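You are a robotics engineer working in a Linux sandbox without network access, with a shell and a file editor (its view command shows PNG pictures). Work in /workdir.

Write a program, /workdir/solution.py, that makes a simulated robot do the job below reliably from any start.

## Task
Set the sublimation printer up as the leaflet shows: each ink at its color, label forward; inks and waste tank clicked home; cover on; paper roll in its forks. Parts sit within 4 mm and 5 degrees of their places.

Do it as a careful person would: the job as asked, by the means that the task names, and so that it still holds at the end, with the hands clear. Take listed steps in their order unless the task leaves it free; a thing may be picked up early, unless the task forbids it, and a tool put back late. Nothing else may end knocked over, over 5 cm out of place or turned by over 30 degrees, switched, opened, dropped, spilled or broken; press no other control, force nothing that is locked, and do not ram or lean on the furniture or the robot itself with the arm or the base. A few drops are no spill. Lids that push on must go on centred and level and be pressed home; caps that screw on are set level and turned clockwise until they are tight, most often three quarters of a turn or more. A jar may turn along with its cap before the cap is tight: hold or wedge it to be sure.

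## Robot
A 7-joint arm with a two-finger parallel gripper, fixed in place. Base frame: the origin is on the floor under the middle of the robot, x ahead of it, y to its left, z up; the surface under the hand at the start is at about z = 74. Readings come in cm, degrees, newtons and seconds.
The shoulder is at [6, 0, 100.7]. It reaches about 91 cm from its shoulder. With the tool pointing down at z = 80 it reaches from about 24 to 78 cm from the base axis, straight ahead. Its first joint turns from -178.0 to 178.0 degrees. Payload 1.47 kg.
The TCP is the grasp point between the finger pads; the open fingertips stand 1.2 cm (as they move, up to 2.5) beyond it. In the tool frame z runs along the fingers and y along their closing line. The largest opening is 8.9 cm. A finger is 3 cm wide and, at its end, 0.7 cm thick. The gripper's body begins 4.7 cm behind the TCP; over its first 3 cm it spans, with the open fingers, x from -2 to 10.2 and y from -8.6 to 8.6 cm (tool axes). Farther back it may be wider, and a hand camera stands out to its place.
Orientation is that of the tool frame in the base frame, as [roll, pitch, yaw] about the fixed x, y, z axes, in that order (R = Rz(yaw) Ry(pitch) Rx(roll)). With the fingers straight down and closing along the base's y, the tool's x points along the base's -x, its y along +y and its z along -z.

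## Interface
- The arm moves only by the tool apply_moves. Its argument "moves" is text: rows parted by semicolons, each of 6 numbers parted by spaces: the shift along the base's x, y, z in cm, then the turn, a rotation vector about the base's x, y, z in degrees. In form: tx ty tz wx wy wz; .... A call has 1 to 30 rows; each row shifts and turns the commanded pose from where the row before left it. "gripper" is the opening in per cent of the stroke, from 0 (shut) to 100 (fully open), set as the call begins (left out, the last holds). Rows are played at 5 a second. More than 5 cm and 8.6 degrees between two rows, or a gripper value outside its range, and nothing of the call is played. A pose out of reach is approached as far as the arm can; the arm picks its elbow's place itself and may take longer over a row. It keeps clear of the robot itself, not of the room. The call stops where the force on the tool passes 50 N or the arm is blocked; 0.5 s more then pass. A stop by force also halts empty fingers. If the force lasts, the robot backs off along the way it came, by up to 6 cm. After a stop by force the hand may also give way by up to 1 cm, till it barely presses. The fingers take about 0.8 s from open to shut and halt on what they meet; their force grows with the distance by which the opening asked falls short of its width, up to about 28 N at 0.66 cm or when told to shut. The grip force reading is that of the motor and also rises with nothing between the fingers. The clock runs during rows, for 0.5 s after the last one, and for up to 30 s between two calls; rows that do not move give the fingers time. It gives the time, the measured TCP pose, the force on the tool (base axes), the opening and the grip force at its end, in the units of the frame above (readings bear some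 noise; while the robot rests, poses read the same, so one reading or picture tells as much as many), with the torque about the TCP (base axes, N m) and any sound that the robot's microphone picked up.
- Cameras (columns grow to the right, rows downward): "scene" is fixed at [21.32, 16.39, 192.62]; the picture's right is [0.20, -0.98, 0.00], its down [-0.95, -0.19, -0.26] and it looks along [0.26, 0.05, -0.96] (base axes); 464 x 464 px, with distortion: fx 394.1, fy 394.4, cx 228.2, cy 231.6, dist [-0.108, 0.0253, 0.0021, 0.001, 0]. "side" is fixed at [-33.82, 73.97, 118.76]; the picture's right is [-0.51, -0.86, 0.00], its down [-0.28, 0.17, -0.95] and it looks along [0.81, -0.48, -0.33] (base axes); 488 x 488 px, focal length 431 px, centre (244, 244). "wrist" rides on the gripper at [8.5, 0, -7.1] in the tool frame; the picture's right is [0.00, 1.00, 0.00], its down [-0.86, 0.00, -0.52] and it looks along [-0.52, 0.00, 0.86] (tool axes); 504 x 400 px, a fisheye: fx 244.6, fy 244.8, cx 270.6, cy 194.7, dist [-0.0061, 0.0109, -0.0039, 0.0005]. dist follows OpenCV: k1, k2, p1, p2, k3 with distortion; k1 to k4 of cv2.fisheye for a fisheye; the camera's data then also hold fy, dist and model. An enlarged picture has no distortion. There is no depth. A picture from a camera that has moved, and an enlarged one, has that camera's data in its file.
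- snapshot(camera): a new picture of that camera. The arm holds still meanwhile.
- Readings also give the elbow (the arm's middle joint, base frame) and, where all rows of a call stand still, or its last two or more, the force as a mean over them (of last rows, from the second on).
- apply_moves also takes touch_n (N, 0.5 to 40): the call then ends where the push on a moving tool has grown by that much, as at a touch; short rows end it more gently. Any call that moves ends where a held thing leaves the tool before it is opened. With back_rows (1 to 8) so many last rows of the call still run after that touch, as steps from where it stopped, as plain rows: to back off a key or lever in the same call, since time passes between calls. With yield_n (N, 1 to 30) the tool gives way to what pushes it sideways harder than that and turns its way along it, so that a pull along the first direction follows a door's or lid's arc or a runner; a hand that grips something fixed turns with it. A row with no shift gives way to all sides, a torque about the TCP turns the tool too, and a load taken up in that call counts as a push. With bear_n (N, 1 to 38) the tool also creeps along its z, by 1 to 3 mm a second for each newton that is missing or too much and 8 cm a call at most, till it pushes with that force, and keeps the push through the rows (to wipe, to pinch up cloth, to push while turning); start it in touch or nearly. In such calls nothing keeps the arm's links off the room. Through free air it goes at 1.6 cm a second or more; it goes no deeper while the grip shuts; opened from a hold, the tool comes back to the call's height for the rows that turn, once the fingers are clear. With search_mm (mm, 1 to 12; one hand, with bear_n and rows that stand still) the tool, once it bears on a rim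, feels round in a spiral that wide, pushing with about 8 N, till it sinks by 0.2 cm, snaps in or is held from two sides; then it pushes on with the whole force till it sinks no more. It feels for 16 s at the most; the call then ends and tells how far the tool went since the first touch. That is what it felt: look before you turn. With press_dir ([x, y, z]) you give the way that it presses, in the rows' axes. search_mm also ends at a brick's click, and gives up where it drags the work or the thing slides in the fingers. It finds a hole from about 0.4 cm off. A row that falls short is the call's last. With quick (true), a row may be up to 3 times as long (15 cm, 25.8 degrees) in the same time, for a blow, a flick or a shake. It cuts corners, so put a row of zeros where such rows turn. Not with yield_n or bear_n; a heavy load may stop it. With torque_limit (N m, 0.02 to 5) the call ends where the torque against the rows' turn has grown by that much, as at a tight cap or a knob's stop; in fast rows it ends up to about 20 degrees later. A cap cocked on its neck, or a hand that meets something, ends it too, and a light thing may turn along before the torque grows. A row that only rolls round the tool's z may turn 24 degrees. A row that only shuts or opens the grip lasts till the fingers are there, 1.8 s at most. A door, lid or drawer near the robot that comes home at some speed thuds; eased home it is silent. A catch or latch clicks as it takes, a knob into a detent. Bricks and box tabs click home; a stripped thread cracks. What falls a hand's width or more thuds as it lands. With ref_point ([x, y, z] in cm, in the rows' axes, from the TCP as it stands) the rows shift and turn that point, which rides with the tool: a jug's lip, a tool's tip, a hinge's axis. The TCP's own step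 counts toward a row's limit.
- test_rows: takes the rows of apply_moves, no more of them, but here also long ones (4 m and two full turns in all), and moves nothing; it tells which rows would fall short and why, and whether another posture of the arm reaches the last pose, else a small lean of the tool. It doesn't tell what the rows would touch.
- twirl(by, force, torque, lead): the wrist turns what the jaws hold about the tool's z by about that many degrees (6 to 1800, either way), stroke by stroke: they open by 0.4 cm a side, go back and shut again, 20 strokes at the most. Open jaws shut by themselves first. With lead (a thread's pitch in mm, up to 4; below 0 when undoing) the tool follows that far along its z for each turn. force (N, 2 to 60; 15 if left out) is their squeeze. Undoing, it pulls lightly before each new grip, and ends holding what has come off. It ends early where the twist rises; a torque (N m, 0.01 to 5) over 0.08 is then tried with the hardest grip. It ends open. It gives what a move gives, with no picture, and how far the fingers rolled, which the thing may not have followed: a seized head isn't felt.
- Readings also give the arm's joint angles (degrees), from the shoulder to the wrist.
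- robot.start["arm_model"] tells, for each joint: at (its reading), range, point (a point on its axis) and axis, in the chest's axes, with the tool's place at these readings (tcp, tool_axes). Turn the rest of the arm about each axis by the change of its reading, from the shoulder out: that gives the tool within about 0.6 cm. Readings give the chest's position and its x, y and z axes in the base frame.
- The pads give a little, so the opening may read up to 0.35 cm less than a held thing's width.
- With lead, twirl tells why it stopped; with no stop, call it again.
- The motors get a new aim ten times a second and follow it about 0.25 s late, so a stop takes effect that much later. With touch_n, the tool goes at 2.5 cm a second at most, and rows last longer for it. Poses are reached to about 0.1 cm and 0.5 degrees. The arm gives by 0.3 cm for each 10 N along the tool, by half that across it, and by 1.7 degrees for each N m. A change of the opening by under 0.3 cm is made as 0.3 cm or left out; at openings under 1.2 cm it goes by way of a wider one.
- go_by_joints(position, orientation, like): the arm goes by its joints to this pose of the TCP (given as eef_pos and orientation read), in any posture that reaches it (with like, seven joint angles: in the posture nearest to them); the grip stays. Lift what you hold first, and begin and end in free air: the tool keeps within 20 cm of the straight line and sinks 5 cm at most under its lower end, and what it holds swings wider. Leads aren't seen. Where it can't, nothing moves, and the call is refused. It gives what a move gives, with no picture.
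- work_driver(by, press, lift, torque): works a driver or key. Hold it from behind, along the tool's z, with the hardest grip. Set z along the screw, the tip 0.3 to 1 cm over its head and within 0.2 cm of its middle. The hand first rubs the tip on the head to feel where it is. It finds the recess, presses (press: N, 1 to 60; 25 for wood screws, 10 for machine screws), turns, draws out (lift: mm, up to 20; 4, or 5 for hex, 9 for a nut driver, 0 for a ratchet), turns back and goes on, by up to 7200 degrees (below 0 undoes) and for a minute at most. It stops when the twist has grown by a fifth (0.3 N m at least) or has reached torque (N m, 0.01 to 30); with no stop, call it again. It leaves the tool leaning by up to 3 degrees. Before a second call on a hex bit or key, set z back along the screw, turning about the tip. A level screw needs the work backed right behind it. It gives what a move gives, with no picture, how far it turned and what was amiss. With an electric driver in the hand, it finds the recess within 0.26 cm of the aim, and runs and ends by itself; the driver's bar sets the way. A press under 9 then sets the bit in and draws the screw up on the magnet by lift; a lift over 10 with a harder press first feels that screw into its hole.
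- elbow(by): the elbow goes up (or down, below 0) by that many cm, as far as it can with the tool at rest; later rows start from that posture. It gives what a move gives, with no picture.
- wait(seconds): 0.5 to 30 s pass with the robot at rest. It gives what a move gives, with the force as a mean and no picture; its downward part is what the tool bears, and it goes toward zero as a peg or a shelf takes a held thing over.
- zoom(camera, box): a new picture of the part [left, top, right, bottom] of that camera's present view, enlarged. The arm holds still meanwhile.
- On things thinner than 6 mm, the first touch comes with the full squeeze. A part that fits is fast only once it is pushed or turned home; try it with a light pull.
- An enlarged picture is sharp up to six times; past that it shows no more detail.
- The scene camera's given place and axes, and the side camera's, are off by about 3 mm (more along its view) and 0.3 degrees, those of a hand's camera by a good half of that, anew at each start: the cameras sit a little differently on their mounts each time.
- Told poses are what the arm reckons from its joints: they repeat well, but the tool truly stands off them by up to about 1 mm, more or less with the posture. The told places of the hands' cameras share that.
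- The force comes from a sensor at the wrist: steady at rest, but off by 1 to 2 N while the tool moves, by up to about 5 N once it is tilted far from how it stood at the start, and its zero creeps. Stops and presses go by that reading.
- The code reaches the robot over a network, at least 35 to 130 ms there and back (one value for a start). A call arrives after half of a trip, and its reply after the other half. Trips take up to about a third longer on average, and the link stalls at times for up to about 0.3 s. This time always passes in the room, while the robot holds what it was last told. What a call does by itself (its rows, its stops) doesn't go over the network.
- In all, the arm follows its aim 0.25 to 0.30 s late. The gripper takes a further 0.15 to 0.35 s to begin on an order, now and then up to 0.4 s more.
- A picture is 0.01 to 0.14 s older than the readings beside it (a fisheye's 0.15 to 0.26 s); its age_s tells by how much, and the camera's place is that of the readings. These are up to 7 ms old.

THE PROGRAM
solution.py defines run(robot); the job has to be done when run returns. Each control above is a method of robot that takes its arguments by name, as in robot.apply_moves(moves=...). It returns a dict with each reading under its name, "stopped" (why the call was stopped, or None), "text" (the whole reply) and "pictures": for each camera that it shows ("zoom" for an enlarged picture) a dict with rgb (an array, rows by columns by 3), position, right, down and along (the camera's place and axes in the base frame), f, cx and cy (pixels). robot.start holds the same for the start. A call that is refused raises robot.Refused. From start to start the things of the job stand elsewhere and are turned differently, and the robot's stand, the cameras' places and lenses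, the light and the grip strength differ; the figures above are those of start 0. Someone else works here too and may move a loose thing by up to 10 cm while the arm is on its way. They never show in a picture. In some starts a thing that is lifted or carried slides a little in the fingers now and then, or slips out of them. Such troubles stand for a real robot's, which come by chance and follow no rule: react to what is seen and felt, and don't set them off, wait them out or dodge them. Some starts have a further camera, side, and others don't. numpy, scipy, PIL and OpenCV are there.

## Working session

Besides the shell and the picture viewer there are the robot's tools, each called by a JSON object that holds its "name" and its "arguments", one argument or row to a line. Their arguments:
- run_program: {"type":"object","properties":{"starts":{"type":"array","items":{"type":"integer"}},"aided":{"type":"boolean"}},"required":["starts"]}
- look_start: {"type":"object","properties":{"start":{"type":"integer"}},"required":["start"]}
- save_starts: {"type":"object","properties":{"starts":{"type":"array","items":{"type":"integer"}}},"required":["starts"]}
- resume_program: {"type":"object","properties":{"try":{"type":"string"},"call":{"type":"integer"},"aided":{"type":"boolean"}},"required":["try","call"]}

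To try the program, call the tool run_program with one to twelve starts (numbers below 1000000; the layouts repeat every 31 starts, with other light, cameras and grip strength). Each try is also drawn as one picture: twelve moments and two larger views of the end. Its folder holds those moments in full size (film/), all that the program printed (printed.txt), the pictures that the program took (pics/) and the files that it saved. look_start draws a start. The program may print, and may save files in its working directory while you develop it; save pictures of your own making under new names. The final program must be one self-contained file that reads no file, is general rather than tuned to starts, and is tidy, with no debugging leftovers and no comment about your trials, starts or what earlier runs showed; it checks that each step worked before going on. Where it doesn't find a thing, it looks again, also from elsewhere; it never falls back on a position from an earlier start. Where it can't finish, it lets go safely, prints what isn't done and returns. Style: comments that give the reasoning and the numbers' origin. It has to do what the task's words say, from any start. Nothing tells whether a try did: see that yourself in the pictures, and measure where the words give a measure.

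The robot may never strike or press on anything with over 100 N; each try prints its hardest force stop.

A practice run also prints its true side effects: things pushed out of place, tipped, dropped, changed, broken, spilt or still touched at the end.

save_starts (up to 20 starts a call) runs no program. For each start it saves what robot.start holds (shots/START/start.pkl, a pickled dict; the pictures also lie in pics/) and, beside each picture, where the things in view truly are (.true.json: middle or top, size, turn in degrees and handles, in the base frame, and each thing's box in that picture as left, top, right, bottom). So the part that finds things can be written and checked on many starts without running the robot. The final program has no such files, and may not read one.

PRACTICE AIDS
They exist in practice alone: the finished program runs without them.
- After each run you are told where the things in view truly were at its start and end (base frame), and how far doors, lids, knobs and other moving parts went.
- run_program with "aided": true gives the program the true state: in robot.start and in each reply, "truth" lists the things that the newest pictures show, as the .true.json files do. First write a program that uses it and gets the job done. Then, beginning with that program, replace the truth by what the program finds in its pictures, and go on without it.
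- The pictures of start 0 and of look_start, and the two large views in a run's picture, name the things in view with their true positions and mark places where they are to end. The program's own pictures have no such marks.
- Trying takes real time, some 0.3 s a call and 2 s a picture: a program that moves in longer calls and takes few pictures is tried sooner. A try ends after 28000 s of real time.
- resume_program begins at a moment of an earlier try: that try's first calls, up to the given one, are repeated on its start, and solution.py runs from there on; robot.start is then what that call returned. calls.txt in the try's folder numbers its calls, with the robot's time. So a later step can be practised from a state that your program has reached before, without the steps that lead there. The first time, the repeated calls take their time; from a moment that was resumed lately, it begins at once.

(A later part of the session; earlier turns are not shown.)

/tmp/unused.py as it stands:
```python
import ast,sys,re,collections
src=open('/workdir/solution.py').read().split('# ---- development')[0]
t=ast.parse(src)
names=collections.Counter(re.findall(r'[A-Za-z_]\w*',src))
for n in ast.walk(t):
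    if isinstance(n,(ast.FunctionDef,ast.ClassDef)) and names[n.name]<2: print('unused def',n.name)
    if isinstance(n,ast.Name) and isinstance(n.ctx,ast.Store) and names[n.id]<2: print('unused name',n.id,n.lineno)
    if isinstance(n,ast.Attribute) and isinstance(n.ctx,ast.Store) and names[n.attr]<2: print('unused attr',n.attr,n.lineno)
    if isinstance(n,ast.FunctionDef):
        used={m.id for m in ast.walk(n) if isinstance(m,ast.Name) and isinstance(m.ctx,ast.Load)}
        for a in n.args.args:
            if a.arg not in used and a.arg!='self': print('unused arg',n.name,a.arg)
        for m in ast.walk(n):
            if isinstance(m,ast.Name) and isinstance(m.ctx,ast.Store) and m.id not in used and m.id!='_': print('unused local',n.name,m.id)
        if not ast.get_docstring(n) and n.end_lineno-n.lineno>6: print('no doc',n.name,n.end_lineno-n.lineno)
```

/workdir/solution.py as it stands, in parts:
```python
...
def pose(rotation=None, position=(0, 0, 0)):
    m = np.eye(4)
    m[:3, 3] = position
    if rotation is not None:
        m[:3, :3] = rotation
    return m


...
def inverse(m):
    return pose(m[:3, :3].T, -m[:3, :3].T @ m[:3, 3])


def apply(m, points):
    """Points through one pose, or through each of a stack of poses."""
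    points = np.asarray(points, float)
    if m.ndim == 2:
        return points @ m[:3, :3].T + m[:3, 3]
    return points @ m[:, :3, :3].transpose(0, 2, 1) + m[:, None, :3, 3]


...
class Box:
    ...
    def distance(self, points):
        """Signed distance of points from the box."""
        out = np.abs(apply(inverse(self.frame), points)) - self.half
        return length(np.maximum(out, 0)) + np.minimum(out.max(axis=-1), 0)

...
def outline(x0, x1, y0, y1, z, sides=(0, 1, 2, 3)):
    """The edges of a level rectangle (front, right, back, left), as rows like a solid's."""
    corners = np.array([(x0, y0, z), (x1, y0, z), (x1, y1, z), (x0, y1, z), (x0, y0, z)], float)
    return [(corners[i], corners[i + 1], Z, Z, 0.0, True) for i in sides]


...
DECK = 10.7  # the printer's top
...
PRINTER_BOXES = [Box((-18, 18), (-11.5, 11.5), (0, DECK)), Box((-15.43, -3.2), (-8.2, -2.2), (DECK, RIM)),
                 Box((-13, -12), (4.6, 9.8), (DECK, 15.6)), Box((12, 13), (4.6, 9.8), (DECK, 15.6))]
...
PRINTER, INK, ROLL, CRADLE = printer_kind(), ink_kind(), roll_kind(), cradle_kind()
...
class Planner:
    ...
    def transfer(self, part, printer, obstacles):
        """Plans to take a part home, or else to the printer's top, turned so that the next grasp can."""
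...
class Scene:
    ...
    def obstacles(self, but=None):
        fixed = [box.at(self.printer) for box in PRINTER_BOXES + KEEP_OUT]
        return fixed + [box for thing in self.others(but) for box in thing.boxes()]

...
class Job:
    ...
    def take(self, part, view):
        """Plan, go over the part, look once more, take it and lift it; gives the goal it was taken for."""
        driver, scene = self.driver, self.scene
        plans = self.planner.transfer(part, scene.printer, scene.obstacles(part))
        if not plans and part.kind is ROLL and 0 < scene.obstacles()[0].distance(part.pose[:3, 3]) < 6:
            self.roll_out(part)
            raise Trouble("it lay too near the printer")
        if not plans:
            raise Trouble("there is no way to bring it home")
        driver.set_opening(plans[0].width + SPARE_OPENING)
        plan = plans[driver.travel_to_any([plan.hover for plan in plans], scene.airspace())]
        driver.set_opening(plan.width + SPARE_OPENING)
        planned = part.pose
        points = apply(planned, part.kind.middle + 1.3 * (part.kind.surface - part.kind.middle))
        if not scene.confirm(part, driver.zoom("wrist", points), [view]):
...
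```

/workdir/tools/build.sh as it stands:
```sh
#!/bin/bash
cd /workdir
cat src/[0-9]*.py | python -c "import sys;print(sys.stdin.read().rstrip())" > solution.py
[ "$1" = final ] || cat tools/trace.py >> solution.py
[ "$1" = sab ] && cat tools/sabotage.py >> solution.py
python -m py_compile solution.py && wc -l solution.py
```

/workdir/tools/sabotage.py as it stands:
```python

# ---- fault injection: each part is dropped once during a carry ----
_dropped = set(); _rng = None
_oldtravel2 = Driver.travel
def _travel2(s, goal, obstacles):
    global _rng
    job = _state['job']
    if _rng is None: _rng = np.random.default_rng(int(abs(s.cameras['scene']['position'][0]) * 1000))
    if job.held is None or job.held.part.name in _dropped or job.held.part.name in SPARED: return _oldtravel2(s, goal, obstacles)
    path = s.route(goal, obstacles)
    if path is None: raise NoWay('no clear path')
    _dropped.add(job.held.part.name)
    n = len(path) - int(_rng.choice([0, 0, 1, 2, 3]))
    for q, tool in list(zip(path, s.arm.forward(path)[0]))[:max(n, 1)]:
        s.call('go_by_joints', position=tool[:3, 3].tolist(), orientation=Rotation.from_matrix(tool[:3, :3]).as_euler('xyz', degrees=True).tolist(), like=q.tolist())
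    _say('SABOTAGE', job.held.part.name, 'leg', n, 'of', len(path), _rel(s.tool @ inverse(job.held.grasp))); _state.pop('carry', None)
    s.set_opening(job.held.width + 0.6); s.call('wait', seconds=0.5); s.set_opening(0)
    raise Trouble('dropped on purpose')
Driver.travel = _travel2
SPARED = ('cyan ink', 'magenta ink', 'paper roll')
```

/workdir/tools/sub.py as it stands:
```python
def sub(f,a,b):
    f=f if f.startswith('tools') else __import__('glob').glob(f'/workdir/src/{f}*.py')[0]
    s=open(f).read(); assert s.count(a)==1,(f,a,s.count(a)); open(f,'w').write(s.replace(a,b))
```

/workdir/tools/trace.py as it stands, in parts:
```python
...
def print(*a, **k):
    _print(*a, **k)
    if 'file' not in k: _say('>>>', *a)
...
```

{"name": "resume_program", "arguments": {
  "try": "032_start93",
  "call": 509
}}

```text
start 93: the program ran to its end; ended at 965 s after 76 calls; force stops 0; side effects: none; picture: runs/044_start93/film.png
truly, at the start (base frame, cm): ink bay cover middle [38.6, 59.6, 76.9], turned -84.0 degrees; transfer paper roll middle [62.7, 5.4, 76.8], turned 36.0 degrees; waste ink tank middle [82.5, -1.0, 76.9], turned -116.0 degrees; black ink cartridge middle [24.4, 49.9, 75.1], turned 142.0 degrees; cyan ink cartridge middle [30.3, 18.0, 75.1], turned -127.0 degrees; magenta ink cartridge middle [24.6, 25.8, 75.1], turned -1.0 degrees; yellow ink cartridge middle [38.5, 11.8, 75.1], turned -120.0 degrees; sublimation printer middle [47.6, 27.8, 81.8], turned -45.0 degrees
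truly, at the end (base frame, cm): ink bay cover middle [37.2, 30.7, 87.7], turned -45.0 degrees; transfer paper roll middle [52.8, 32.8, 88.2], turned 135.0 degrees; waste ink tank middle [52.7, 15.3, 84.4], turned 135.0 degrees; black ink cartridge middle [34.1, 33.9, 85.0], turned -45.0 degrees; cyan ink cartridge middle [36.3, 31.8, 85.0], turned -46.0 degrees; magenta ink cartridge middle [38.4, 29.6, 85.0], turned -45.0 degrees; yellow ink cartridge middle [40.5, 27.5, 85.0], turned -45.0 degrees
paper roll: it lay too near the printer
[]
```

```bash
cd /workdir; grep -v 'survey \(black\|cyan\|magenta\|yellow\|cover\|waste\)' runs/044_start93/log.txt | sed -n 10,60p | cut -c1-300; grep -h 'offset paper' runs/03[012]*/log.txt
```

```text
[844]   match cradle v6 level 0.86 [36.01 -1.52 -0.01 -0.    0.06 90.09]
[844]   survey paper roll [21.36 -4.42  2.8  -0.    0.04 83.96]
[844]   survey cradle [36.01 -1.58 -0.01 -0.01  0.08 90.12]
[844] ADVANCE paper roll
[859]   match paper roll v7 loose 0.89 [21.36 -4.6   2.77  2.9  -0.07 83.87]
[859] TAKE paper roll
[872]     apply_moves z 81.65 F [ 0.9 -0.3 -0.5] w 0.00  stopped in row 8: the force on the tool 
[876] BEAR [ 23.14  -4.82   7.71 179.9   -0.1   -5.8 ] [-0.4 -1.8  5.8] time: 875.5
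eef_pos: [60.56, 8.03, 81.71]
orientation: [179.9, -0.1, -50.8]
wrist_force: [-0.4, -1.8, 5.8]
ft_torque: [0.05, 0.15, 0.04]
width: 0.0
grasp_force: 21.3
joint angles: [6.4, 26.2, 2.2, 108.0, -1.6, 45.9, 60.3]
elbow: [23.52, 2.19, 124.72]
joints allow a turn about the tool's z of: [150.0, -270.0]
chest position: [-0.03, -0.03, 100.7]
chest axes: [[1.0, 0.0, 0.0002], [0.0, 1.0, 0.0], [-0.0002, 0.0, 1.0]]
[877] >>> paper roll: it lay too near the printer
[877] RECOVER 
[878] SURVEY
[881]   printer v8 0.92 [-0.32  0.12 -0.   -0.01  0.01 -0.18]
[881]   match cradle v13 level 0.86 [36.01 -1.63 -0.01 -0.02  0.08 90.14]
[881]   match cradle v13 loose 0.90 [36.03 -1.52 -0.28 -0.85  1.24 90.13]
[881]   match paper roll v9 level 0.40 [-40.34 -13.95   3.7    0.    -0.07  89.87]
[881]   match paper roll v11 level 0.56 [24.24 -4.7   2.8  -0.   -0.02 83.78]
[881]   match paper roll v11 level 0.33 [25.08 -5.02  2.8  -0.   -0.02 78.32]
[881]   match paper roll v13 level 0.85 [24.23 -4.72  2.8  -0.    0.04 83.89]
[881]   match paper roll v14 level 0.85 [24.23 -4.72  2.8  -0.    0.01 83.93]
[881]   survey paper roll [24.23 -4.72  2.8   0.    0.04 83.89]
[881]   survey cradle [36.01 -1.58 -0.01 -0.01  0.08 90.12]
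[881] ADVANCE paper roll
[897]   match paper roll v15 loose 0.92 [24.24 -4.85  2.85  0.48  0.17 83.87]
[897] TAKE paper roll
[897] PLAN paper roll 234 cost 1.6 w 5.0 lean 21/21 drop 0.0 home [  2.  43.   7.  66.  -0.  92. -33.] [ 42.  33.   3.  68. -17.  93. -92.]
[914]   match paper roll v16 loose 0.77 [24.26 -4.57  2.81  0.54  1.4  84.2 ]
[930] SET_DOWN 
[939]     carried (25, -3, 19) (20, -1, 22) (14, 1, 25) (9, 3, 27) (4, 5, 30) (-1, 7, 32) (-1, 7, 24)
[940]   in hand v17 [0. 0. 0. 0. 0. 0.] w 4.98
[948]     apply_moves z 89.37 F [ 0.4 -0.1 -3.6] w 4.98  stopped in row 19: the force on the tool
[952] ADVANCE paper roll
[956]     joints off [  44.19   -4.15    1.76   99.81   -9.47   75.58 -132.38] [  34.5   -4.4   11.1  100.1   -8.9   75.3 -132.9]
[957]   match paper roll v18 loose 0.89 [  0.01   7.01  14.19  -0.14  -0.16 179.99]
[957]   offset paper roll [ 0.01 -0.21 -0.01] 0.2 deg
[957] ADVANCE cover
[961]   match cover v19 level 0.95 [-9.47 -5.41 10.68  0.04  0.15  0.23]
[961]   match cover v19 loose 0.95 [-9.49 -5.42 10.7   0.07  0.43  0.26]
[961]   offset cover [-0.15 -0.21 -0.02] 0.3 deg
[961] RECOVER 
[965] >>> []
[805]   offset paper roll [ 0.04 -0.07 -0.03] 0.1 deg
[716]   offset paper roll [0.01 0.02 0.01] 0.2 deg
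[764]   offset paper roll [-0.02  0.01  0.  ] 0.1 deg
[2761]   offset paper roll [-0.05 -0.15  0.  ] 0.8 deg
[658]   offset paper roll [ 0.06  0.   -0.04] 0.1 deg
[738]   offset paper roll [-0.01 -0.11 -0.08] 0.3 deg
[679]   offset paper roll [-0.02  0.   -0.22] 0.5 deg
[747]   offset paper roll [ 0.09 -0.17  0.01] 0.3 deg
[792]   offset paper roll [-0.12 -0.02 -0.06] 0.1 deg
[677]   offset paper roll [-0.01 -0.09  0.01] 0.2 deg
[717]   offset paper roll [-0.03 -0.12 -0.04] 0.6 deg
[766]   offset paper roll [-0.08 -0.1  -0.02] 0.2 deg
[823]   offset paper roll [ 0.07 -0.04 -0.03] 0.3 deg
[737]   offset paper roll [ 0.1  -0.17  0.1 ] 0.6 deg
[1396]   offset paper roll [-0.08 -0.07 -0.06] 0.1 deg
[650]   offset paper roll [ 0.06 -0.1  -0.02] 0.1 deg
[782]   offset paper roll [-0.03 -0.01 -0.09] 0.2 deg
```

```bash
cd /workdir; cat src/30_shapes.py src/40_vision.py
```

```text
# ----------------------------------------------------------------------------
# Shapes as the cameras see them.
# ----------------------------------------------------------------------------


class Solid:
    """A convex body: the hull of some corners, swollen by a rounding radius."""

    def __init__(self, corners, rounding=0.0, clear=False, buried=False):
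        self.corners = np.array(corners, float)
        self.rounding = rounding
        self.clear = clear  # hides nothing
        self.buried = buried  # its lowest face lies on another solid
        self.planes = np.unique(ConvexHull(self.corners).equations.round(5) + 0.0, axis=0)

    def edges(self):
        """Rows of: both ends, the normals of both faces, the rounding, and whether it shows as a crease."""
        on = np.abs(self.corners @ self.planes[:, :3].T + self.planes[:, 3]) < 1e-3
        for i, j in zip(*np.nonzero(np.triu(on.T.astype(int) @ on >= 2, 1))):
            ends = self.corners[on[:, i] & on[:, j]][:2]
            a, b = self.planes[i, :3], self.planes[j, :3]
            if not (self.buried and min(a[2], b[2]) < -0.99):
                yield ends[0], ends[1], a, b, self.rounding, a @ b < 0.5 and not (self.rounding or self.clear)

    def hides(self, eye, points):
        """Whether the body, but for a thin skin, stands between the eye and each point."""
        height = self.planes[:, :3] @ eye + self.planes[:, 3] - 0.5 * self.rounding + 0.03
        rate = (points - eye) @ self.planes[:, :3].T
        cross = -height / np.where(np.abs(rate) < 1e-9, 1e-9, rate)
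        enter = np.where(rate < 0, cross, 0).max(axis=1)
        return enter < np.minimum(np.where(rate < 0, 1, cross).min(axis=1), 1)


def block(x, y, z0, z1, rounding=0.0, chamfer=0.0, **kind):
    """A solid of half widths x and y, from height z0 to z1, its foot chamfered."""
    x, y, z1 = x - rounding, y - rounding, z1 - rounding
    corners = grid((-x, x), (-y, y), (z0 + chamfer, z1))
    if chamfer:
        corners = np.vstack([corners, grid((chamfer - x, x - chamfer), (chamfer - y, y - chamfer), [z0])])
    return Solid(corners, rounding, **kind)


def drum(x0, x1, radius):
    """A cylinder along x."""
    angles = np.arange(28) * 2 * np.pi / 28
    return Solid([(x, radius * np.cos(a), radius * np.sin(a)) for x in (x0, x1) for a in angles])


def outline(x0, x1, y0, y1, z, sides=(0, 1, 2, 3)):
    """The edges of a level rectangle (front, right, back, left), as rows like a solid's."""
    corners = np.array([(x0, y0, z), (x1, y0, z), (x1, y1, z), (x0, y1, z), (x0, y0, z)], float)
    return [(corners[i], corners[i + 1], Z, Z, 0.0, True) for i in sides]


def spots(points, normal=(0, 0, 0)):
    """Rows of a point and the way its surface faces; with no normal it counts from all sides."""
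    return np.c_[points, np.tile(normal, (len(points), 1))]


def skin(x, y, z0, z1):
    """Spots on the sides and the top of a block, a little in from its edges."""
    xs, ys, zs = (np.linspace(a + 0.4, b - 0.4, 3) if b - a > 1.9 else [(a + b) / 2]
                  for a, b in ((-x, x), (-y, y), (z0, z1)))
    return np.vstack([spots(grid(xs, ys, [z1]), Z)] + [spots(grid([s * x], ys, zs), s * X) for s in (1, -1)]
                     + [spots(grid(xs, [s * y], zs), s * Y) for s in (1, -1)])


class Look:
    """What tells a thing by colour: spots where that must show, spots where it must not, and the
    middle and width of the coloured patch."""

    def __init__(self, colour, marked, plain, middle, size):
        self.colour, self.marked, self.plain = colour, marked, plain
        self.middle, self.size = np.array(middle, float), size


class Shape:
    """Points along a thing's edges, and spots where it is blank: grey or white, with no edge near."""

    def __init__(self, solids, blank, lines=(), spacing=0.45):
        self.solids = [solid for solid in solids if not solid.clear]
        self.blank = blank
        rows = []
        for a, b, *faces in [edge for solid in solids for edge in solid.edges()] + list(lines):
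            count = int(np.clip(length(b - a) / spacing + 0.3, 0, 22))
            rows += [(a + (b - a) * (k + 0.75) / (count + 0.5), unit(b - a), *faces) for k in range(count)]
        self.points, self.along, self.face_a, self.face_b, self.rounding, self.crease = map(np.array, zip(*rows))

    def seen_from(self, eye):
        """The edge points that show from an eye in the shape's own frame, and their directions."""
        sight = unit(eye - self.points)
        a, b = (self.face_a * sight).sum(axis=1), (self.face_b * sight).sum(axis=1)
        # A crease counts only if both faces show well; else it merges with the outline next to it.
        shows = (a * b < 0) | (self.crease & (np.minimum(a, b) > 0.12))
        outward = unit(np.cross(self.along, sight))
        outward *= np.sign((outward * (self.face_a + self.face_b)).sum(axis=1))[:, None]
        points, along = (self.points + outward * self.rounding[:, None])[shows], self.along[shows]
        for solid in self.solids:
            free = ~solid.hides(eye, points)
            points, along = points[free], along[free]
        return points, along


# ----------------------------------------------------------------------------
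# Pictures, and fitting shapes to them.
# ----------------------------------------------------------------------------


def camera_pose(picture):
    axes = np.c_[picture["right"], picture["down"], picture["along"]]
    return pose(Rotation.from_matrix(axes).as_matrix(), picture["position"])


def lookup(image, pixels):
    """The image's values at pixel positions (..., 2), interpolated; a pixel's middle is at .5."""
    flat = pixels.reshape(-1, 2).astype(np.float32) - 0.5
    count = len(flat)
    flat = np.resize(flat, (count // 1024 + 1, 1024, 2))  # remap takes no very long rows
    values = cv2.remap(image, flat, None, cv2.INTER_LINEAR, borderMode=cv2.BORDER_REPLICATE)
    return values.reshape(-1, *image.shape[2:])[:count].reshape(pixels.shape[:-1] + image.shape[2:])


class View:
    """An enlarged (so undistorted) picture, its camera's pose, and the boxes known to block the sight."""

    # Hue and least saturation of each colour. Wood is yellowish too, but duller and redder.
    HUES = {"yellow": (50, 0.5), "wood": (30, 0.2), "green": (135, 0.2), "cyan": (197, 0.35), "magenta": (333, 0.3)}

    def __init__(self, picture, camera, blinds=()):
        self.camera, self.eye, self.blinds = camera, camera[:3, 3], list(blinds)
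        self.focal, self.centre = picture["f"], np.array([picture["cx"], picture["cy"]])
        rgb = cv2.GaussianBlur(np.asarray(picture["rgb"], np.float32), (0, 0), 0.8)
        self.size = np.array(rgb.shape[1::-1])
        # Most of any view is grey bench and grey printer, which gives the camera's colour cast.
        tint = (rgb / (rgb.mean(axis=2, keepdims=True) + 1))[::4, ::4].reshape(-1, 3)
        grey = np.ptp(tint, axis=1)
        self.rgb = rgb / np.median(tint[grey <= np.percentile(grey, 50)], axis=0).clip(0.5)
        # In logarithms an edge has the same step in light and in shade.
        self.log = np.log(self.rgb + 20)
        self.vivid = np.ptp(self.rgb, axis=2) / (self.rgb.max(axis=2) + 10)
        self.gaudy = np.ptp(self.rgb, axis=2) / np.median(self.rgb)  # low where a dark face only mirrors a colour
        self.cache = {}

    def behind(self, boxes):
        """The same view with more blinds."""
        view = copy.copy(self)
        view.blinds = self.blinds + [box for box in boxes if box.distance(self.eye) > 0]
        return view

    def pixels(self, local):
        """Pixel positions of points given in the camera's frame."""
        return self.centre + self.focal * local[..., :2] / np.maximum(local[..., 2:], 0.1)

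    def sees(self, points, margin=4):
        """Which points (base frame) are in the picture and not behind a known blind."""
        local = apply(inverse(self.camera), points)
        pixels = self.pixels(local)
        free = (local[..., 2] > 2) & (pixels > margin).all(axis=-1) & (pixels < self.size - margin).all(axis=-1)
        for box in self.blinds:
            if free.any():
                free[free] = ~box.hides(self.eye, points[free])
        return free

    def values(self, image, points):
        return lookup(image, self.pixels(apply(inverse(self.camera), points)))

    def mark(self, colour):
        """A map that is higher by about 1 where the colour shows than on the greys around it."""
        if colour not in self.cache:
            if colour == "black":
                image = -self.log.max(axis=2) / 0.28
            elif colour == "white":
                image = self.log.min(axis=2) / 0.45
            else:
                hue = cv2.cvtColor(self.rgb.astype(np.float32), cv2.COLOR_RGB2HSV)[..., 0]
                wanted, least = self.HUES[colour]
                off = np.abs((hue - wanted + 180) % 360 - 180)
                image = np.clip((self.vivid - least) / 0.15, 0, 1) * np.clip((22 - off) / 10, 0, 1)
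            self.cache[colour] = image.astype(np.float32)
        return self.cache[colour]

    def edge_maps(self, slack):
        """For 8 directions, how surely (0 to 255) an edge runs that way within slack pixels."""
        if "edges" not in self.cache:
            dx, dy = (cv2.Sobel(self.log, cv2.CV_32F, *order, scale=0.125) for order in ((1, 0), (0, 1)))
            xx, yy, xy = (cv2.GaussianBlur(m.mean(axis=2), (0, 0), 1.0) for m in (dx * dx, dy * dy, dx * dy))
            strength = np.hypot(xx - yy, 2 * xy) ** 0.5
            grain = np.median(strength) + 3e-4
            sure = 1 - np.exp(-np.maximum(strength / grain - 1.6, 0) / 3)
            across = np.arctan2(2 * xy, xx - yy) / 2
            self.cache["edges"] = [np.uint8(255 * sure * np.sin(across - k * np.pi / 8) ** 16) for k in range(8)]
        if slack not in self.cache:
            disc = cv2.getStructuringElement(cv2.MORPH_ELLIPSE, (2 * slack + 1,) * 2)
            self.cache[slack] = np.stack([cv2.GaussianBlur(cv2.dilate(m, disc), (0, 0), 0.3 + slack / 2)
                                          for m in self.cache["edges"]], axis=2)
        return self.cache[slack]

    def rate_colour(self, look, poses, careful=False):
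        """For each pose, how much more (0 to 1) the colour shows on the thing's patch than off it."""
        local = inverse(self.camera) @ poses
        levels = []
        for rows in (look.marked, look.plain):
            points = apply(local, rows[:, :3])
            facing = -((rows[:, 3:] @ local[:, :3, :3].transpose(0, 2, 1)) * unit(points)).sum(axis=2)
            weight = np.where(rows[:, 3:].any(axis=1), np.maximum(facing - 0.15, 0), 0.5)
            if careful:
                weight = weight * self.sees(apply(poses[len(poses) // 2], rows[:, :3]))
            levels.append((lookup(self.mark(look.colour), self.pixels(points)), weight))
        (marked, on), (plain, off) = levels

        def mean(values, weight):
            return (values * weight).sum(axis=1, keepdims=True) / (weight.sum(axis=1, keepdims=True) + 1e-6)

        # The patch must stand out all over and to all sides; the rim of some larger dark thing does only half.
        return np.minimum(mean(np.clip(marked - mean(plain, off), 0, 1), on),
                          mean(np.clip(mean(marked, on) - plain, 0, 1), off))[:, 0]

    def rate_edges(self, shape, poses, slack):
        """For each pose, how well (0 to 1) the shape's edges are met within slack cm; and which points are in sight.

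        The poses must lie close together: the middle one decides which edges show.
        """
        middle = poses[len(poses) // 2]
        eye = apply(inverse(middle), self.eye)
        points, along = shape.seen_from(eye)
        free = self.sees(apply(middle, points))
        if free.sum() < 8:
            return np.zeros(len(poses)), np.zeros(1, bool)
        points, along = points[free], along[free]
        local = inverse(self.camera) @ poses
        pixels = self.pixels(apply(local, points))
        way = self.pixels(apply(local, points + 0.01 * along)) - pixels
        way = np.round(np.arctan2(way[..., 1], way[..., 0]) * 8 / np.pi).astype(int) % 8
        maps = self.edge_maps(int(np.clip(round(slack * self.focal / length(eye)), 1, 10)))
        column, row = np.clip(pixels, 0, self.size - 1).astype(int).transpose(2, 0, 1)
        return maps[row, column, way].mean(axis=1) / 255, free

    def trace(self, shape, local, reach):
        """Find the edges near those of a shape posed in the camera's frame, within reach cm.

        Gives the shape's points, the pixels where their edges lie, the edges' normals and
        weights that turn a miss in pixels into one in standard deviations.
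        """
        points, along = shape.seen_from(inverse(local)[:3, 3])
        free = self.sees(apply(self.camera @ local, points), margin=6)
        points, along = points[free], along[free]
        if not len(points):
            return points, np.zeros((0, 2)), np.zeros((0, 2)), np.zeros(0)
        seen = apply(local, points)
        pixels = self.pixels(seen)
        way = unit(self.pixels(apply(local, points + 0.01 * along)) - pixels)
        normal = way[:, ::-1] * [-1, 1]
        scale = self.focal / seen[:, 2]
        span = np.maximum(reach * scale, 1.5)
        steps = np.arange(-np.ceil(min(span.max() * 1.5, 30)) - 2, np.ceil(min(span.max() * 1.5, 30)) + 2.1, 0.5)
        strip = (pixels[:, None, None] + steps[:, None, None] * normal[:, None, None]
                 + np.arange(-3, 4, 1.5)[:, None] * way[:, None, None])
        profile = lookup(self.log, strip).mean(axis=2)
        slope = length(profile[:, 4:] - profile[:, :-4])
        steps = steps[3:-3]
        before, top, after = slope[:, :-2], slope[:, 1:-1], slope[:, 2:]
        # A step of 6 % over two pixels is a clear edge; grain alone gives under 2 %.
        merit = (top >= before) * (top > after) * np.sqrt(top) * (1 - np.exp(-(top / 0.05) ** 2))
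        merit = merit * np.exp(-(steps / span[:, None]) ** 2)
        rows, best = np.arange(len(points)), merit.argmax(axis=1)
        before, top, after = before[rows, best], top[rows, best], after[rows, best]
        offset = steps[best] + 0.25 * np.clip((before - after) / np.minimum(before - 2 * top + after, -1e-9), -1, 1)
        clear = (merit[rows, best] > 0) * (1 - np.exp(-(top / 0.05) ** 2))
        return points, pixels + offset[:, None] * normal, normal, clear / np.hypot(0.4, 0.025 * scale)


def fit(shape, views, place, spread, reaches=(0.3, 0.2, 0.12, 0.08)):
    """Adjust some unknowns till the shape's edges lie on those in the views.

    place(v, view) gives the shape's pose in that view's camera frame for the unknowns v, which
    are expected to be zero give or take spread. Returns v and the share of edge points that match.
    """
    v, share = np.zeros(len(spread)), 0.0
    for reach in reaches:
        traces = [view.trace(shape, place(v, view), reach) for view in views]
        if sum(len(trace[0]) for trace in traces) < 10:
            return v, 0.0

        def misses(u):
            return np.concatenate([((view.pixels(apply(place(u, view), points)) - found) * normal).sum(axis=1) * weight
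                                   for view, (points, found, normal, weight) in zip(views, traces)])

        miss = misses(v)
        jac = np.stack([(misses(v + 1e-3 * e) - miss) / 1e-3 for e in np.eye(len(v))], axis=1)
        prior, step = 1 / np.square(spread), np.zeros(len(v))
        for _ in range(6):
            # Neighbours on one edge err alike, so five points count as one; outliers count little.
            weight = 0.2 / (1 + ((miss + jac @ step) / (reach / 0.06)) ** 2) ** 2
            gram = jac.T @ (weight[:, None] * jac) + np.diag(prior)
            step = -np.linalg.solve(gram, jac.T @ (weight * miss) + prior * v)
        v = v + step
        clear = np.concatenate([trace[3] > 0.3 * trace[3].max(initial=0) for trace in traces])
        share = float(np.mean(clear & (np.abs(miss + jac @ step) < 2.0)))
    return v, share


def refit(shape, views, guess, spread, pivot=None, **options):
    """Fit a shape's pose; the spread is that of shifts along and turns about the pivot frame's axes."""
    pivot = shift(guess[:3, 3]) if pivot is None else pivot
    rest = inverse(pivot) @ guess
    v, share = fit(shape, views, lambda u, view: inverse(view.camera) @ pivot @ nudge(u) @ rest, spread, **options)
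    return pivot @ nudge(v) @ rest, share


def best_match(view, shape, look, batches, adjust, slack=0.25, tries=4):
    """The best of many guessed poses, fitted: (score, pose). Each batch holds like poses.

    adjust(guess) fits a guess and gives the pose and the share of its edge points that match.
    """
    rated = []
    for poses in batches:
        edges, in_sight = view.rate_edges(shape, poses, slack)
        scores = (edges + 0.6 * view.rate_colour(look, poses, True)) * min(1.0, 0.5 + in_sight.mean())
        rated.append((scores.max(), poses[scores.argmax()]))
    best = (0.0, None)
    for _, guess in sorted(rated, key=lambda pair: -pair[0])[:tries]:
        found, share = adjust(guess)
        best = max(best, (match_score(view, shape, look, found, share), found), key=lambda pair: pair[0])
    return best


def match_score(view, shape, look, found, share):
    """0 to 1: edges, colour and blank faces must all agree, and a glimpse counts less than a full sight."""
    edges, in_sight = view.rate_edges(shape, found[None], 0.08)
    colours = view.rate_colour(look, found[None], True)[0]
    points, normals = np.split(shape.blank, 2, axis=1)
    points = apply(found, points[(normals * unit(apply(inverse(found), view.eye) - points)).sum(axis=1) > 0.4])
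    for aside in np.vstack([view.camera[:3, :2].T, -view.camera[:3, :2].T]):  # well clear of whatever stands near
        points = points[view.sees(points + 0.6 * aside)]
    blemished = (view.values(view.gaudy, points) > 0.4) | (view.values(view.edge_maps(1), points).max(axis=1) > 140)
    return ((edges[0] + share) / 2 * min(1.0, 0.2 + 1.3 * colours) * min(1.0, 0.45 + 0.8 * in_sight.mean())
            * max(0.0, 1 - 1.5 * blemished.sum() / (len(blemished) + 4)))


def guesses(view, kind, look, rests, places, count=24):
    """Batches of likely poses of a thing that rests on one of the places, going by colour."""
    scale = view.focal / max(length(view.eye - places.mean(axis=0)), 1.0)
    image = view.mark(look.colour)
    blur = min(0.25 * look.size * scale, 12.0)
    blobs = cv2.GaussianBlur(image, (0, 0), blur) - cv2.GaussianBlur(image, (0, 0), 5 * blur)
    found = []
    for number, rest in enumerate(rests):
        mark = apply(rest, look.middle)
        seeds = places + [0, 0, mark[2]]
        strength = view.values(blobs, seeds + 0.6 * Z)
        order = np.argsort(-strength)[:min(9000, int((strength > 0.12).sum()))]
        seeds = seeds[order][view.sees(seeds[order] + 0.6 * Z)][:3000]
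        if not len(seeds):
            continue
        for yaw in np.arange(0, kind.period(rest), kind.yaw_step):
            poses = np.tile(turn(Z, yaw) @ shift(-mark) @ rest, (len(seeds), 1, 1))
            poses[:, :3, 3] += seeds
            scores = view.rate_colour(look, poses)
            for _ in range(5):  # the best few places for this yaw
                k = scores.argmax()
                if scores[k] < 0.25:
                    break
                found.append((scores[k], number, yaw, seeds[k], poses[k]))
                scores[length(seeds - seeds[k]) < 2.5] = 0
    kept = []
    for entry in sorted(found, key=lambda entry: -entry[0]):
        alike = [k for k in kept if k[1] == entry[1] and length(k[3] - entry[3]) < 3]
        if len(kept) < count * len(rests) and sum(abs(k[2] - entry[2]) < 45 for k in alike) < 3:
            kept.append(entry)
    steps = grid(*[np.arange(-0.8, 0.81, 0.4)] * 2, [0])
    return [np.array([shift(step) @ entry[4] for step in steps]) for entry in kept]
```

```bash
cd /workdir; grep -n 'outline(' src/*.py | grep -v def | cut -c1-150; python - <<'E'
exec(open('/workdir/tools/sub.py').read())
sub('30','''def outline(x0, x1, y0, y1, z, sides=(0, 1, 2, 3)):
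    """The edges of a level rectangle (front, right, back, left), as rows like a solid's."""''','''def outline(x0, x1, y0, y1, z):
    """The edges of a level rectangle, as rows like a solid's."""''')
sub('30','return [(corners[i], corners[i + 1], Z, Z, 0.0, True) for i in sides]','return [(a, b, Z, Z, 0.0, True) for a, b in zip(corners, corners[1:])]')
sub('90','0 < scene.obstacles()[0].distance(part.pose[:3, 3]) < 6:','part.pose[2, 3] < scene.printer[2, 3] + DECK and near_printer:')
sub('90','''        plans = self.planner.transfer(part, scene.printer, scene.obstacles(part))
        if not plans and part.kind is ROLL and part.pose[2, 3] < scene.printer[2, 3] + DECK and near_printer:
''','''        plans = self.planner.transfer(part, scene.printer, scene.obstacles(part))
        place = apply(inverse(scene.printer), part.pose[:3, 3])
        if not plans and part.kind is ROLL and place[2] < DECK and PRINTER_BOXES[0].distance(place) < 6:
''')
E
tools/build.sh final; awk 'length>120' solution.py; python /tmp/unused.py; grep -n -i 'trial\|start [0-9]\|layout\|debug\|earlier run\|open(' solution.py; sed -n '/def fingertips_to/,/driver.set_opening(plans/p' solution.py; rm -rf /tmp/src_045; cp -r src /tmp/src_045; cp solution.py /tmp/final_045.py
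```

```text
src/50_things.py:54:    lines = outline(-18, 18, -11.5, 11.5, DECK) + outline(-11.84, 11.84, 1.81, 2.64, DECK)  # top, paper slit
src/50_things.py:55:    lines += outline(-0.88, 8.14, -8.0, -2.99, DECK) + outline(9.96, 15.11, -8.08, -2.36, DECK)  # notice, well
src/50_things.py:57:        lines += outline(x - 1.1, x + 1.1, -10.92, -9.11, DECK)  # the colour labels
2012 solution.py
unused def run
no doc __init__ 11
no doc __init__ 7
no doc __init__ 13
no doc __init__ 11
no doc __init__ 15
no doc __init__ 7
no doc best_change 10
no doc __init__ 7
    def fingertips_to(self, tips, costs, part, height):
        """Bring the shut fingertips over the cheapest of some poses for them; gives the tool's pose for that one."""
        driver = self.driver
        ends = tips @ shift(0, 0, -fingertip(0))
        good = hand_gaps(ends, [0], self.scene.obstacles(part), 0.25) >= 0.25
        driver.set_opening(0)
        return ends[good][driver.go_to_any(shift(0, 0, height) @ ends[good], costs[good], self.scene.airspace())]

    def roll_out(self, part):
        """Roll the paper roll off the printer's wall, where no finger fits behind it, by stroking its top."""
        along, top = part.pose[:3, 0], part.pose[:3, 3] + 2.5 * Z
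        away = np.cross(Z, along) * np.sign(np.cross(Z, along) @ (top - self.scene.printer[:3, 3]))
        choices = grid((0, -3, 3, -6, 6), (-1, 0), (1, -1))
        tips = np.array([pose(axes_from(-Z, side * along), top + x * along + out * away) for x, out, side in choices])
        end = self.fingertips_to(tips, np.abs(choices[:, 0]) / 4 + choices[:, 1], part, 9)
        self.driver.settle_at(shift(0, 0, 1.0) @ end)
        if self.driver.glide(shift(0, 0, -0.8) @ end, touch_n=TOUCH, step=0.25):
            # The roll goes half as far as the hand, so the fingertips, 3 cm wide, stay on it for 2.6 cm at least.
            self.driver.rows(np.r_[2.6 * away, 0, 0, 0], step=0.2, bear_n=TOUCH)
        part.put(None)
        self.rise(3)

    def take(self, part, view):
        """Plan, go over the part, look once more, take it and lift it; gives the goal it was taken for."""
        driver, scene = self.driver, self.scene
        plans = self.planner.transfer(part, scene.printer, scene.obstacles(part))
        place = apply(inverse(scene.printer), part.pose[:3, 3])
        if not plans and part.kind is ROLL and place[2] < DECK and PRINTER_BOXES[0].distance(place) < 6:
            self.roll_out(part)
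            raise Trouble("it lay too near the printer")
        if not plans:
            raise Trouble("there is no way to bring it home")
        driver.set_opening(plans[0].width + SPARE_OPENING)
```

```bash
cd /workdir; python - <<'E'
exec(open('/workdir/tools/sub.py').read())
sub('90','''(-1, 0), (1, -1))
''','''(-1, 0), (1, -1))  # along it, across it, and the hand's two ways round
''')
E
tools/build.sh final; awk 'length>120' solution.py; rm -rf /tmp/src_045; cp -r src /tmp/src_045; cp solution.py /tmp/final_045.py
```

```text
2012 solution.py
```

{"name": "run_program", "arguments": {
  "starts": [96,97,98,99,100,101]
}}

```text
start 96: the program ran to its end; ended at 775 s after 477 calls; force stops 0; side effects: none; picture: runs/045_start96/film.png
truly, at the start (base frame, cm): ink bay cover middle [54.5, -5.5, 76.9], turned -36.0 degrees; transfer paper roll middle [8.3, -70.9, 77.7], turned -40.0 degrees; waste ink tank middle [18.2, -58.8, 76.9], turned 130.0 degrees; black ink cartridge middle [39.7, -9.9, 75.1], turned 109.0 degrees; cyan ink cartridge middle [62.5, -36.2, 75.1], turned 45.0 degrees; magenta ink cartridge middle [54.2, -20.6, 75.1], turned -7.0 degrees; yellow ink cartridge middle [70.3, -25.1, 75.1], turned 82.0 degrees; sublimation printer middle [34.9, -40.5, 81.8], turned -135.0 degrees
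truly, at the end (base frame, cm): ink bay cover middle [37.7, -30.3, 87.7], turned -135.0 degrees; transfer paper roll middle [40.0, -45.5, 88.2], turned 45.0 degrees; waste ink tank middle [22.3, -45.7, 84.4], turned 45.0 degrees; black ink cartridge middle [40.9, -27.1, 85.0], turned -136.0 degrees; cyan ink cartridge middle [38.8, -29.2, 85.1], turned -135.0 degrees; magenta ink cartridge middle [36.7, -31.3, 85.0], turned -135.0 degrees; yellow ink cartridge middle [34.6, -33.4, 85.0], turned -135.0 degrees
The printer is set up.

start 97: the program ran to its end; ended at 1100 s after 527 calls; force stops 0; side effects: none; picture: runs/045_start97/film.png
truly, at the start (base frame, cm): ink bay cover middle [75.0, 12.9, 76.9], turned 133.0 degrees; transfer paper roll middle [70.0, -55.8, 77.7], turned -19.0 degrees; waste ink tank middle [59.6, -43.0, 76.9], turned -7.0 degrees; black ink cartridge middle [44.6, 14.7, 75.1], turned -84.0 degrees; cyan ink cartridge middle [53.2, 6.8, 75.1], turned 77.0 degrees; magenta ink cartridge middle [45.6, -18.8, 75.1], turned 115.0 degrees; yellow ink cartridge middle [63.5, 13.8, 75.1], turned 90.0 degrees; sublimation printer middle [63.3, -19.0, 81.8], turned -90.0 degrees
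truly, at the end (base frame, cm): ink bay cover middle [75.2, 13.0, 76.9], turned 134.0 degrees; transfer paper roll middle [70.0, -55.8, 77.7], turned -19.0 degrees; waste ink tank middle [59.6, -43.0, 76.9], turned -7.0 degrees; black ink cartridge middle [58.1, -5.2, 85.0], turned -90.0 degrees; cyan ink cartridge middle [58.1, -8.2, 85.0], turned -90.0 degrees; magenta ink cartridge middle [58.1, -11.2, 85.0], turned -90.0 degrees; yellow ink cartridge middle [69.4, 7.1, 75.1], turned -126.0 degrees
magenta ink: stopped in row 3: the held thing left the tool; the commanded pose is now the measured one
yellow ink: the held thing left the tool; the commanded pose is now the measured one
yellow ink: the held thing left the tool; the commanded pose is now the measured one
yellow ink: there is no way to bring it home
yellow ink: there is no way to bring it home
yellow ink: there is no way to bring it home
yellow ink: there is no way to bring it home
yellow ink: there is no way to bring it home
yellow ink: there is no way to bring it home
yellow ink: there is no way to bring it home
yellow ink: there is no way to bring it home
yellow ink: there is no way to bring it home
yellow ink: there is no way to bring it home
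yellow ink: there is no way to bring it home
yellow ink: there is no way to bring it home
yellow ink: there is no way to bring it home
Not done: yellow ink, cover, waste tank, paper roll

start 98: the program ran to its end; ended at 692 s after 435 calls; force stops 0; side effects: none; picture: runs/045_start98/film.png
truly, at the start (base frame, cm): ink bay cover middle [42.8, 56.9, 76.9], turned 33.0 degrees; transfer paper roll middle [82.1, 15.0, 76.8], turned -132.0 degrees; waste ink tank middle [60.8, 10.3, 76.9], turned -72.0 degrees; black ink cartridge middle [49.3, 47.9, 75.1], turned 130.0 degrees; cyan ink cartridge middle [46.9, 27.5, 75.1], turned -47.0 degrees; magenta ink cartridge middle [70.5, 51.2, 75.1], turned -131.0 degrees; yellow ink cartridge middle [37.7, 38.4, 75.1], turned -92.0 degrees
truly, at the end (base frame, cm): ink bay cover middle [42.8, 56.9, 76.9], turned 33.0 degrees; transfer paper roll middle [82.1, 15.0, 76.8], turned -132.0 degrees; waste ink tank middle [60.8, 10.3, 76.9], turned -72.0 degrees; black ink cartridge middle [51.8, 37.4, 85.1], turned -45.0 degrees; cyan ink cartridge middle [53.9, 35.3, 85.0], turned -45.0 degrees; magenta ink cartridge middle [70.5, 51.2, 75.1], turned -131.0 degrees; yellow ink cartridge middle [58.2, 31.0, 85.1], turned -45.0 degrees
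black ink: stopped in row 8: the held thing left the tool; the commanded pose is now the measured one
magenta ink: its label can't be read from here
magenta ink: its label can't be read from here
magenta ink: its label can't be read from here
yellow ink: stopped in row 4: the held thing left the tool; the commanded pose is now the measured one
yellow ink: the held thing left the tool; the commanded pose is now the measured one
magenta ink: its label can't be read from here
magenta ink: its label can't be read from here
magenta ink: its label can't be read from here
magenta ink: its label can't be read from here
magenta ink: its label can't be read from here
magenta ink: its label can't be read from here
magenta ink: its label can't be read from here
magenta ink: its label can't be read from here
magenta ink: its label can't be read from here
magenta ink: its label can't be read from here
magenta ink: its label can't be read from here
magenta ink: its label can't be read from here
magenta ink: its label can't be read from here
magenta ink: its label can't be read from here
Not done: magenta ink, cover, waste tank, paper roll

start 99: the program ran to its end; ended at 821 s after 472 calls; force stops 0; side effects: none; picture: runs/045_start99/film.png
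truly, at the start (base frame, cm): ink bay cover middle [24.7, 54.2, 76.9], turned -146.0 degrees; transfer paper roll middle [57.5, 12.8, 76.8], turned 45.0 degrees; waste ink tank middle [25.4, 25.3, 76.9], turned -116.0 degrees; black ink cartridge middle [5.3, 54.3, 75.1], turned 23.0 degrees; cyan ink cartridge middle [28.4, 74.4, 75.1], turned -143.0 degrees; magenta ink cartridge middle [14.2, 35.7, 75.1], turned -131.0 degrees; yellow ink cartridge middle [8.6, 45.1, 75.1], turned -125.0 degrees
truly, at the end (base frame, cm): ink bay cover middle [30.2, 37.7, 87.7], turned 135.0 degrees; transfer paper roll middle [45.7, 39.9, 88.2], turned 135.0 degrees; waste ink tank middle [45.7, 22.4, 84.4], turned -45.0 degrees; black ink cartridge middle [27.1, 40.9, 85.0], turned -45.0 degrees; cyan ink cartridge middle [29.2, 38.8, 85.0], turned -46.0 degrees; magenta ink cartridge middle [31.3, 36.7, 85.0], turned -45.0 degrees; yellow ink cartridge middle [33.4, 34.6, 85.0], turned -46.0 degrees
The printer is set up.

start 100: the program ran to its end; ended at 802 s after 479 calls; force stops 0; side effects: none; picture: runs/045_start100/film.png
truly, at the start (base frame, cm): ink bay cover middle [34.3, 51.1, 76.9], turned -138.0 degrees; transfer paper roll middle [82.5, 7.8, 77.7], turned 43.0 degrees; waste ink tank middle [54.7, -3.3, 76.9], turned -97.0 degrees; black ink cartridge middle [25.2, 41.1, 75.1], turned 142.0 degrees; cyan ink cartridge middle [17.7, 50.6, 75.1], turned -79.0 degrees; magenta ink cartridge middle [28.8, 62.6, 75.1], turned -110.0 degrees; yellow ink cartridge middle [21.6, 29.5, 75.1], turned 39.0 degrees; sublimation printer middle [47.6, 27.8, 81.8], turned -45.0 degrees; leaflet middle [70.4, 52.7, 97.3],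 turned -44.0 degrees
truly, at the end (base frame, cm): ink bay cover middle [37.4, 30.7, 87.7], turned 135.0 degrees; transfer paper roll middle [52.7, 33.0, 88.2], turned 135.0 degrees; waste ink tank middle [52.7, 15.3, 84.4], turned -45.0 degrees; black ink cartridge middle [34.1, 33.9, 85.0], turned -45.0 degrees; cyan ink cartridge middle [36.3, 31.7, 85.0], turned -45.0 degrees; magenta ink cartridge middle [38.4, 29.6, 85.0], turned -45.0 degrees; yellow ink cartridge middle [40.5, 27.5, 85.0], turned -45.0 degrees
The printer is set up.

start 101: the program ran to its end; ended at 710 s after 440 calls; force stops 0; side effects: none; picture: runs/045_start101/film.png
truly, at the start (base frame, cm): ink bay cover middle [46.8, 59.2, 76.9], turned -28.0 degrees; transfer paper roll middle [89.6, 7.2, 77.7], turned 63.0 degrees; waste ink tank middle [67.2, 1.4, 76.9], turned 59.0 degrees; black ink cartridge middle [29.2, 36.6, 75.1], turned -53.0 degrees; cyan ink cartridge middle [25.4, 49.1, 75.1], turned 161.0 degrees; magenta ink cartridge middle [37.1, 52.6, 75.1], turned 116.0 degrees; yellow ink cartridge middle [42.2, 23.1, 75.1], turned -2.0 degrees
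truly, at the end (base frame, cm): ink bay cover middle [47.9, 34.2, 87.7], turned -45.0 degrees; transfer paper roll middle [63.2, 36.4, 88.2], turned 135.0 degrees; waste ink tank middle [63.4, 18.8, 84.4], turned 135.0 degrees; black ink cartridge middle [44.8, 37.4, 85.0], turned -45.0 degrees; cyan ink cartridge middle [46.9, 35.3, 85.0], turned -45.0 degrees; magenta ink cartridge middle [49.0, 33.2, 85.0], turned -45.0 degrees; yellow ink cartridge middle [51.1, 31.0, 85.0], turned -44.0 degrees
magenta ink: the hand met something on its way down
The printer is set up.
```

```bash
cd /workdir; ls runs/045_start97/pics | tail -12 | tr '\n' ' '; ls runs/045_start97/film | tr '\n' ' '; python - <<'E'
import glob,cv2,numpy as np
fs=sorted(glob.glob('/workdir/runs/045_start97/pics/*.png'))
print(len(fs),fs[-10:])
E
```

```text
568_zoom.json 568_zoom.png 569_zoom.json 569_zoom.png 570_zoom.json 570_zoom.png 571_zoom.json 571_zoom.png 572_zoom.json 572_zoom.png 577_zoom.json 577_zoom.png 00_0s.png 01_33s.png 02_83s.png 03_119s.png 04_172s.png 05_241s.png 06_299s.png 07_419s.png 08_616s.png 09_836s.png 10_927s.png 11_1100s.png 156 ['/workdir/runs/045_start97/pics/556_zoom.png', '/workdir/runs/045_start97/pics/561_zoom.png', '/workdir/runs/045_start97/pics/566_zoom.png', '/workdir/runs/045_start97/pics/567_zoom.png', '/workdir/runs/045_start97/pics/568_zoom.png', '/workdir/runs/045_start97/pics/569_zoom.png', '/workdir/runs/045_start97/pics/570_zoom.png', '/workdir/runs/045_start97/pics/571_zoom.png', '/workdir/runs/045_start97/pics/572_zoom.png', '/workdir/runs/045_start97/pics/577_zoom.png']
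```

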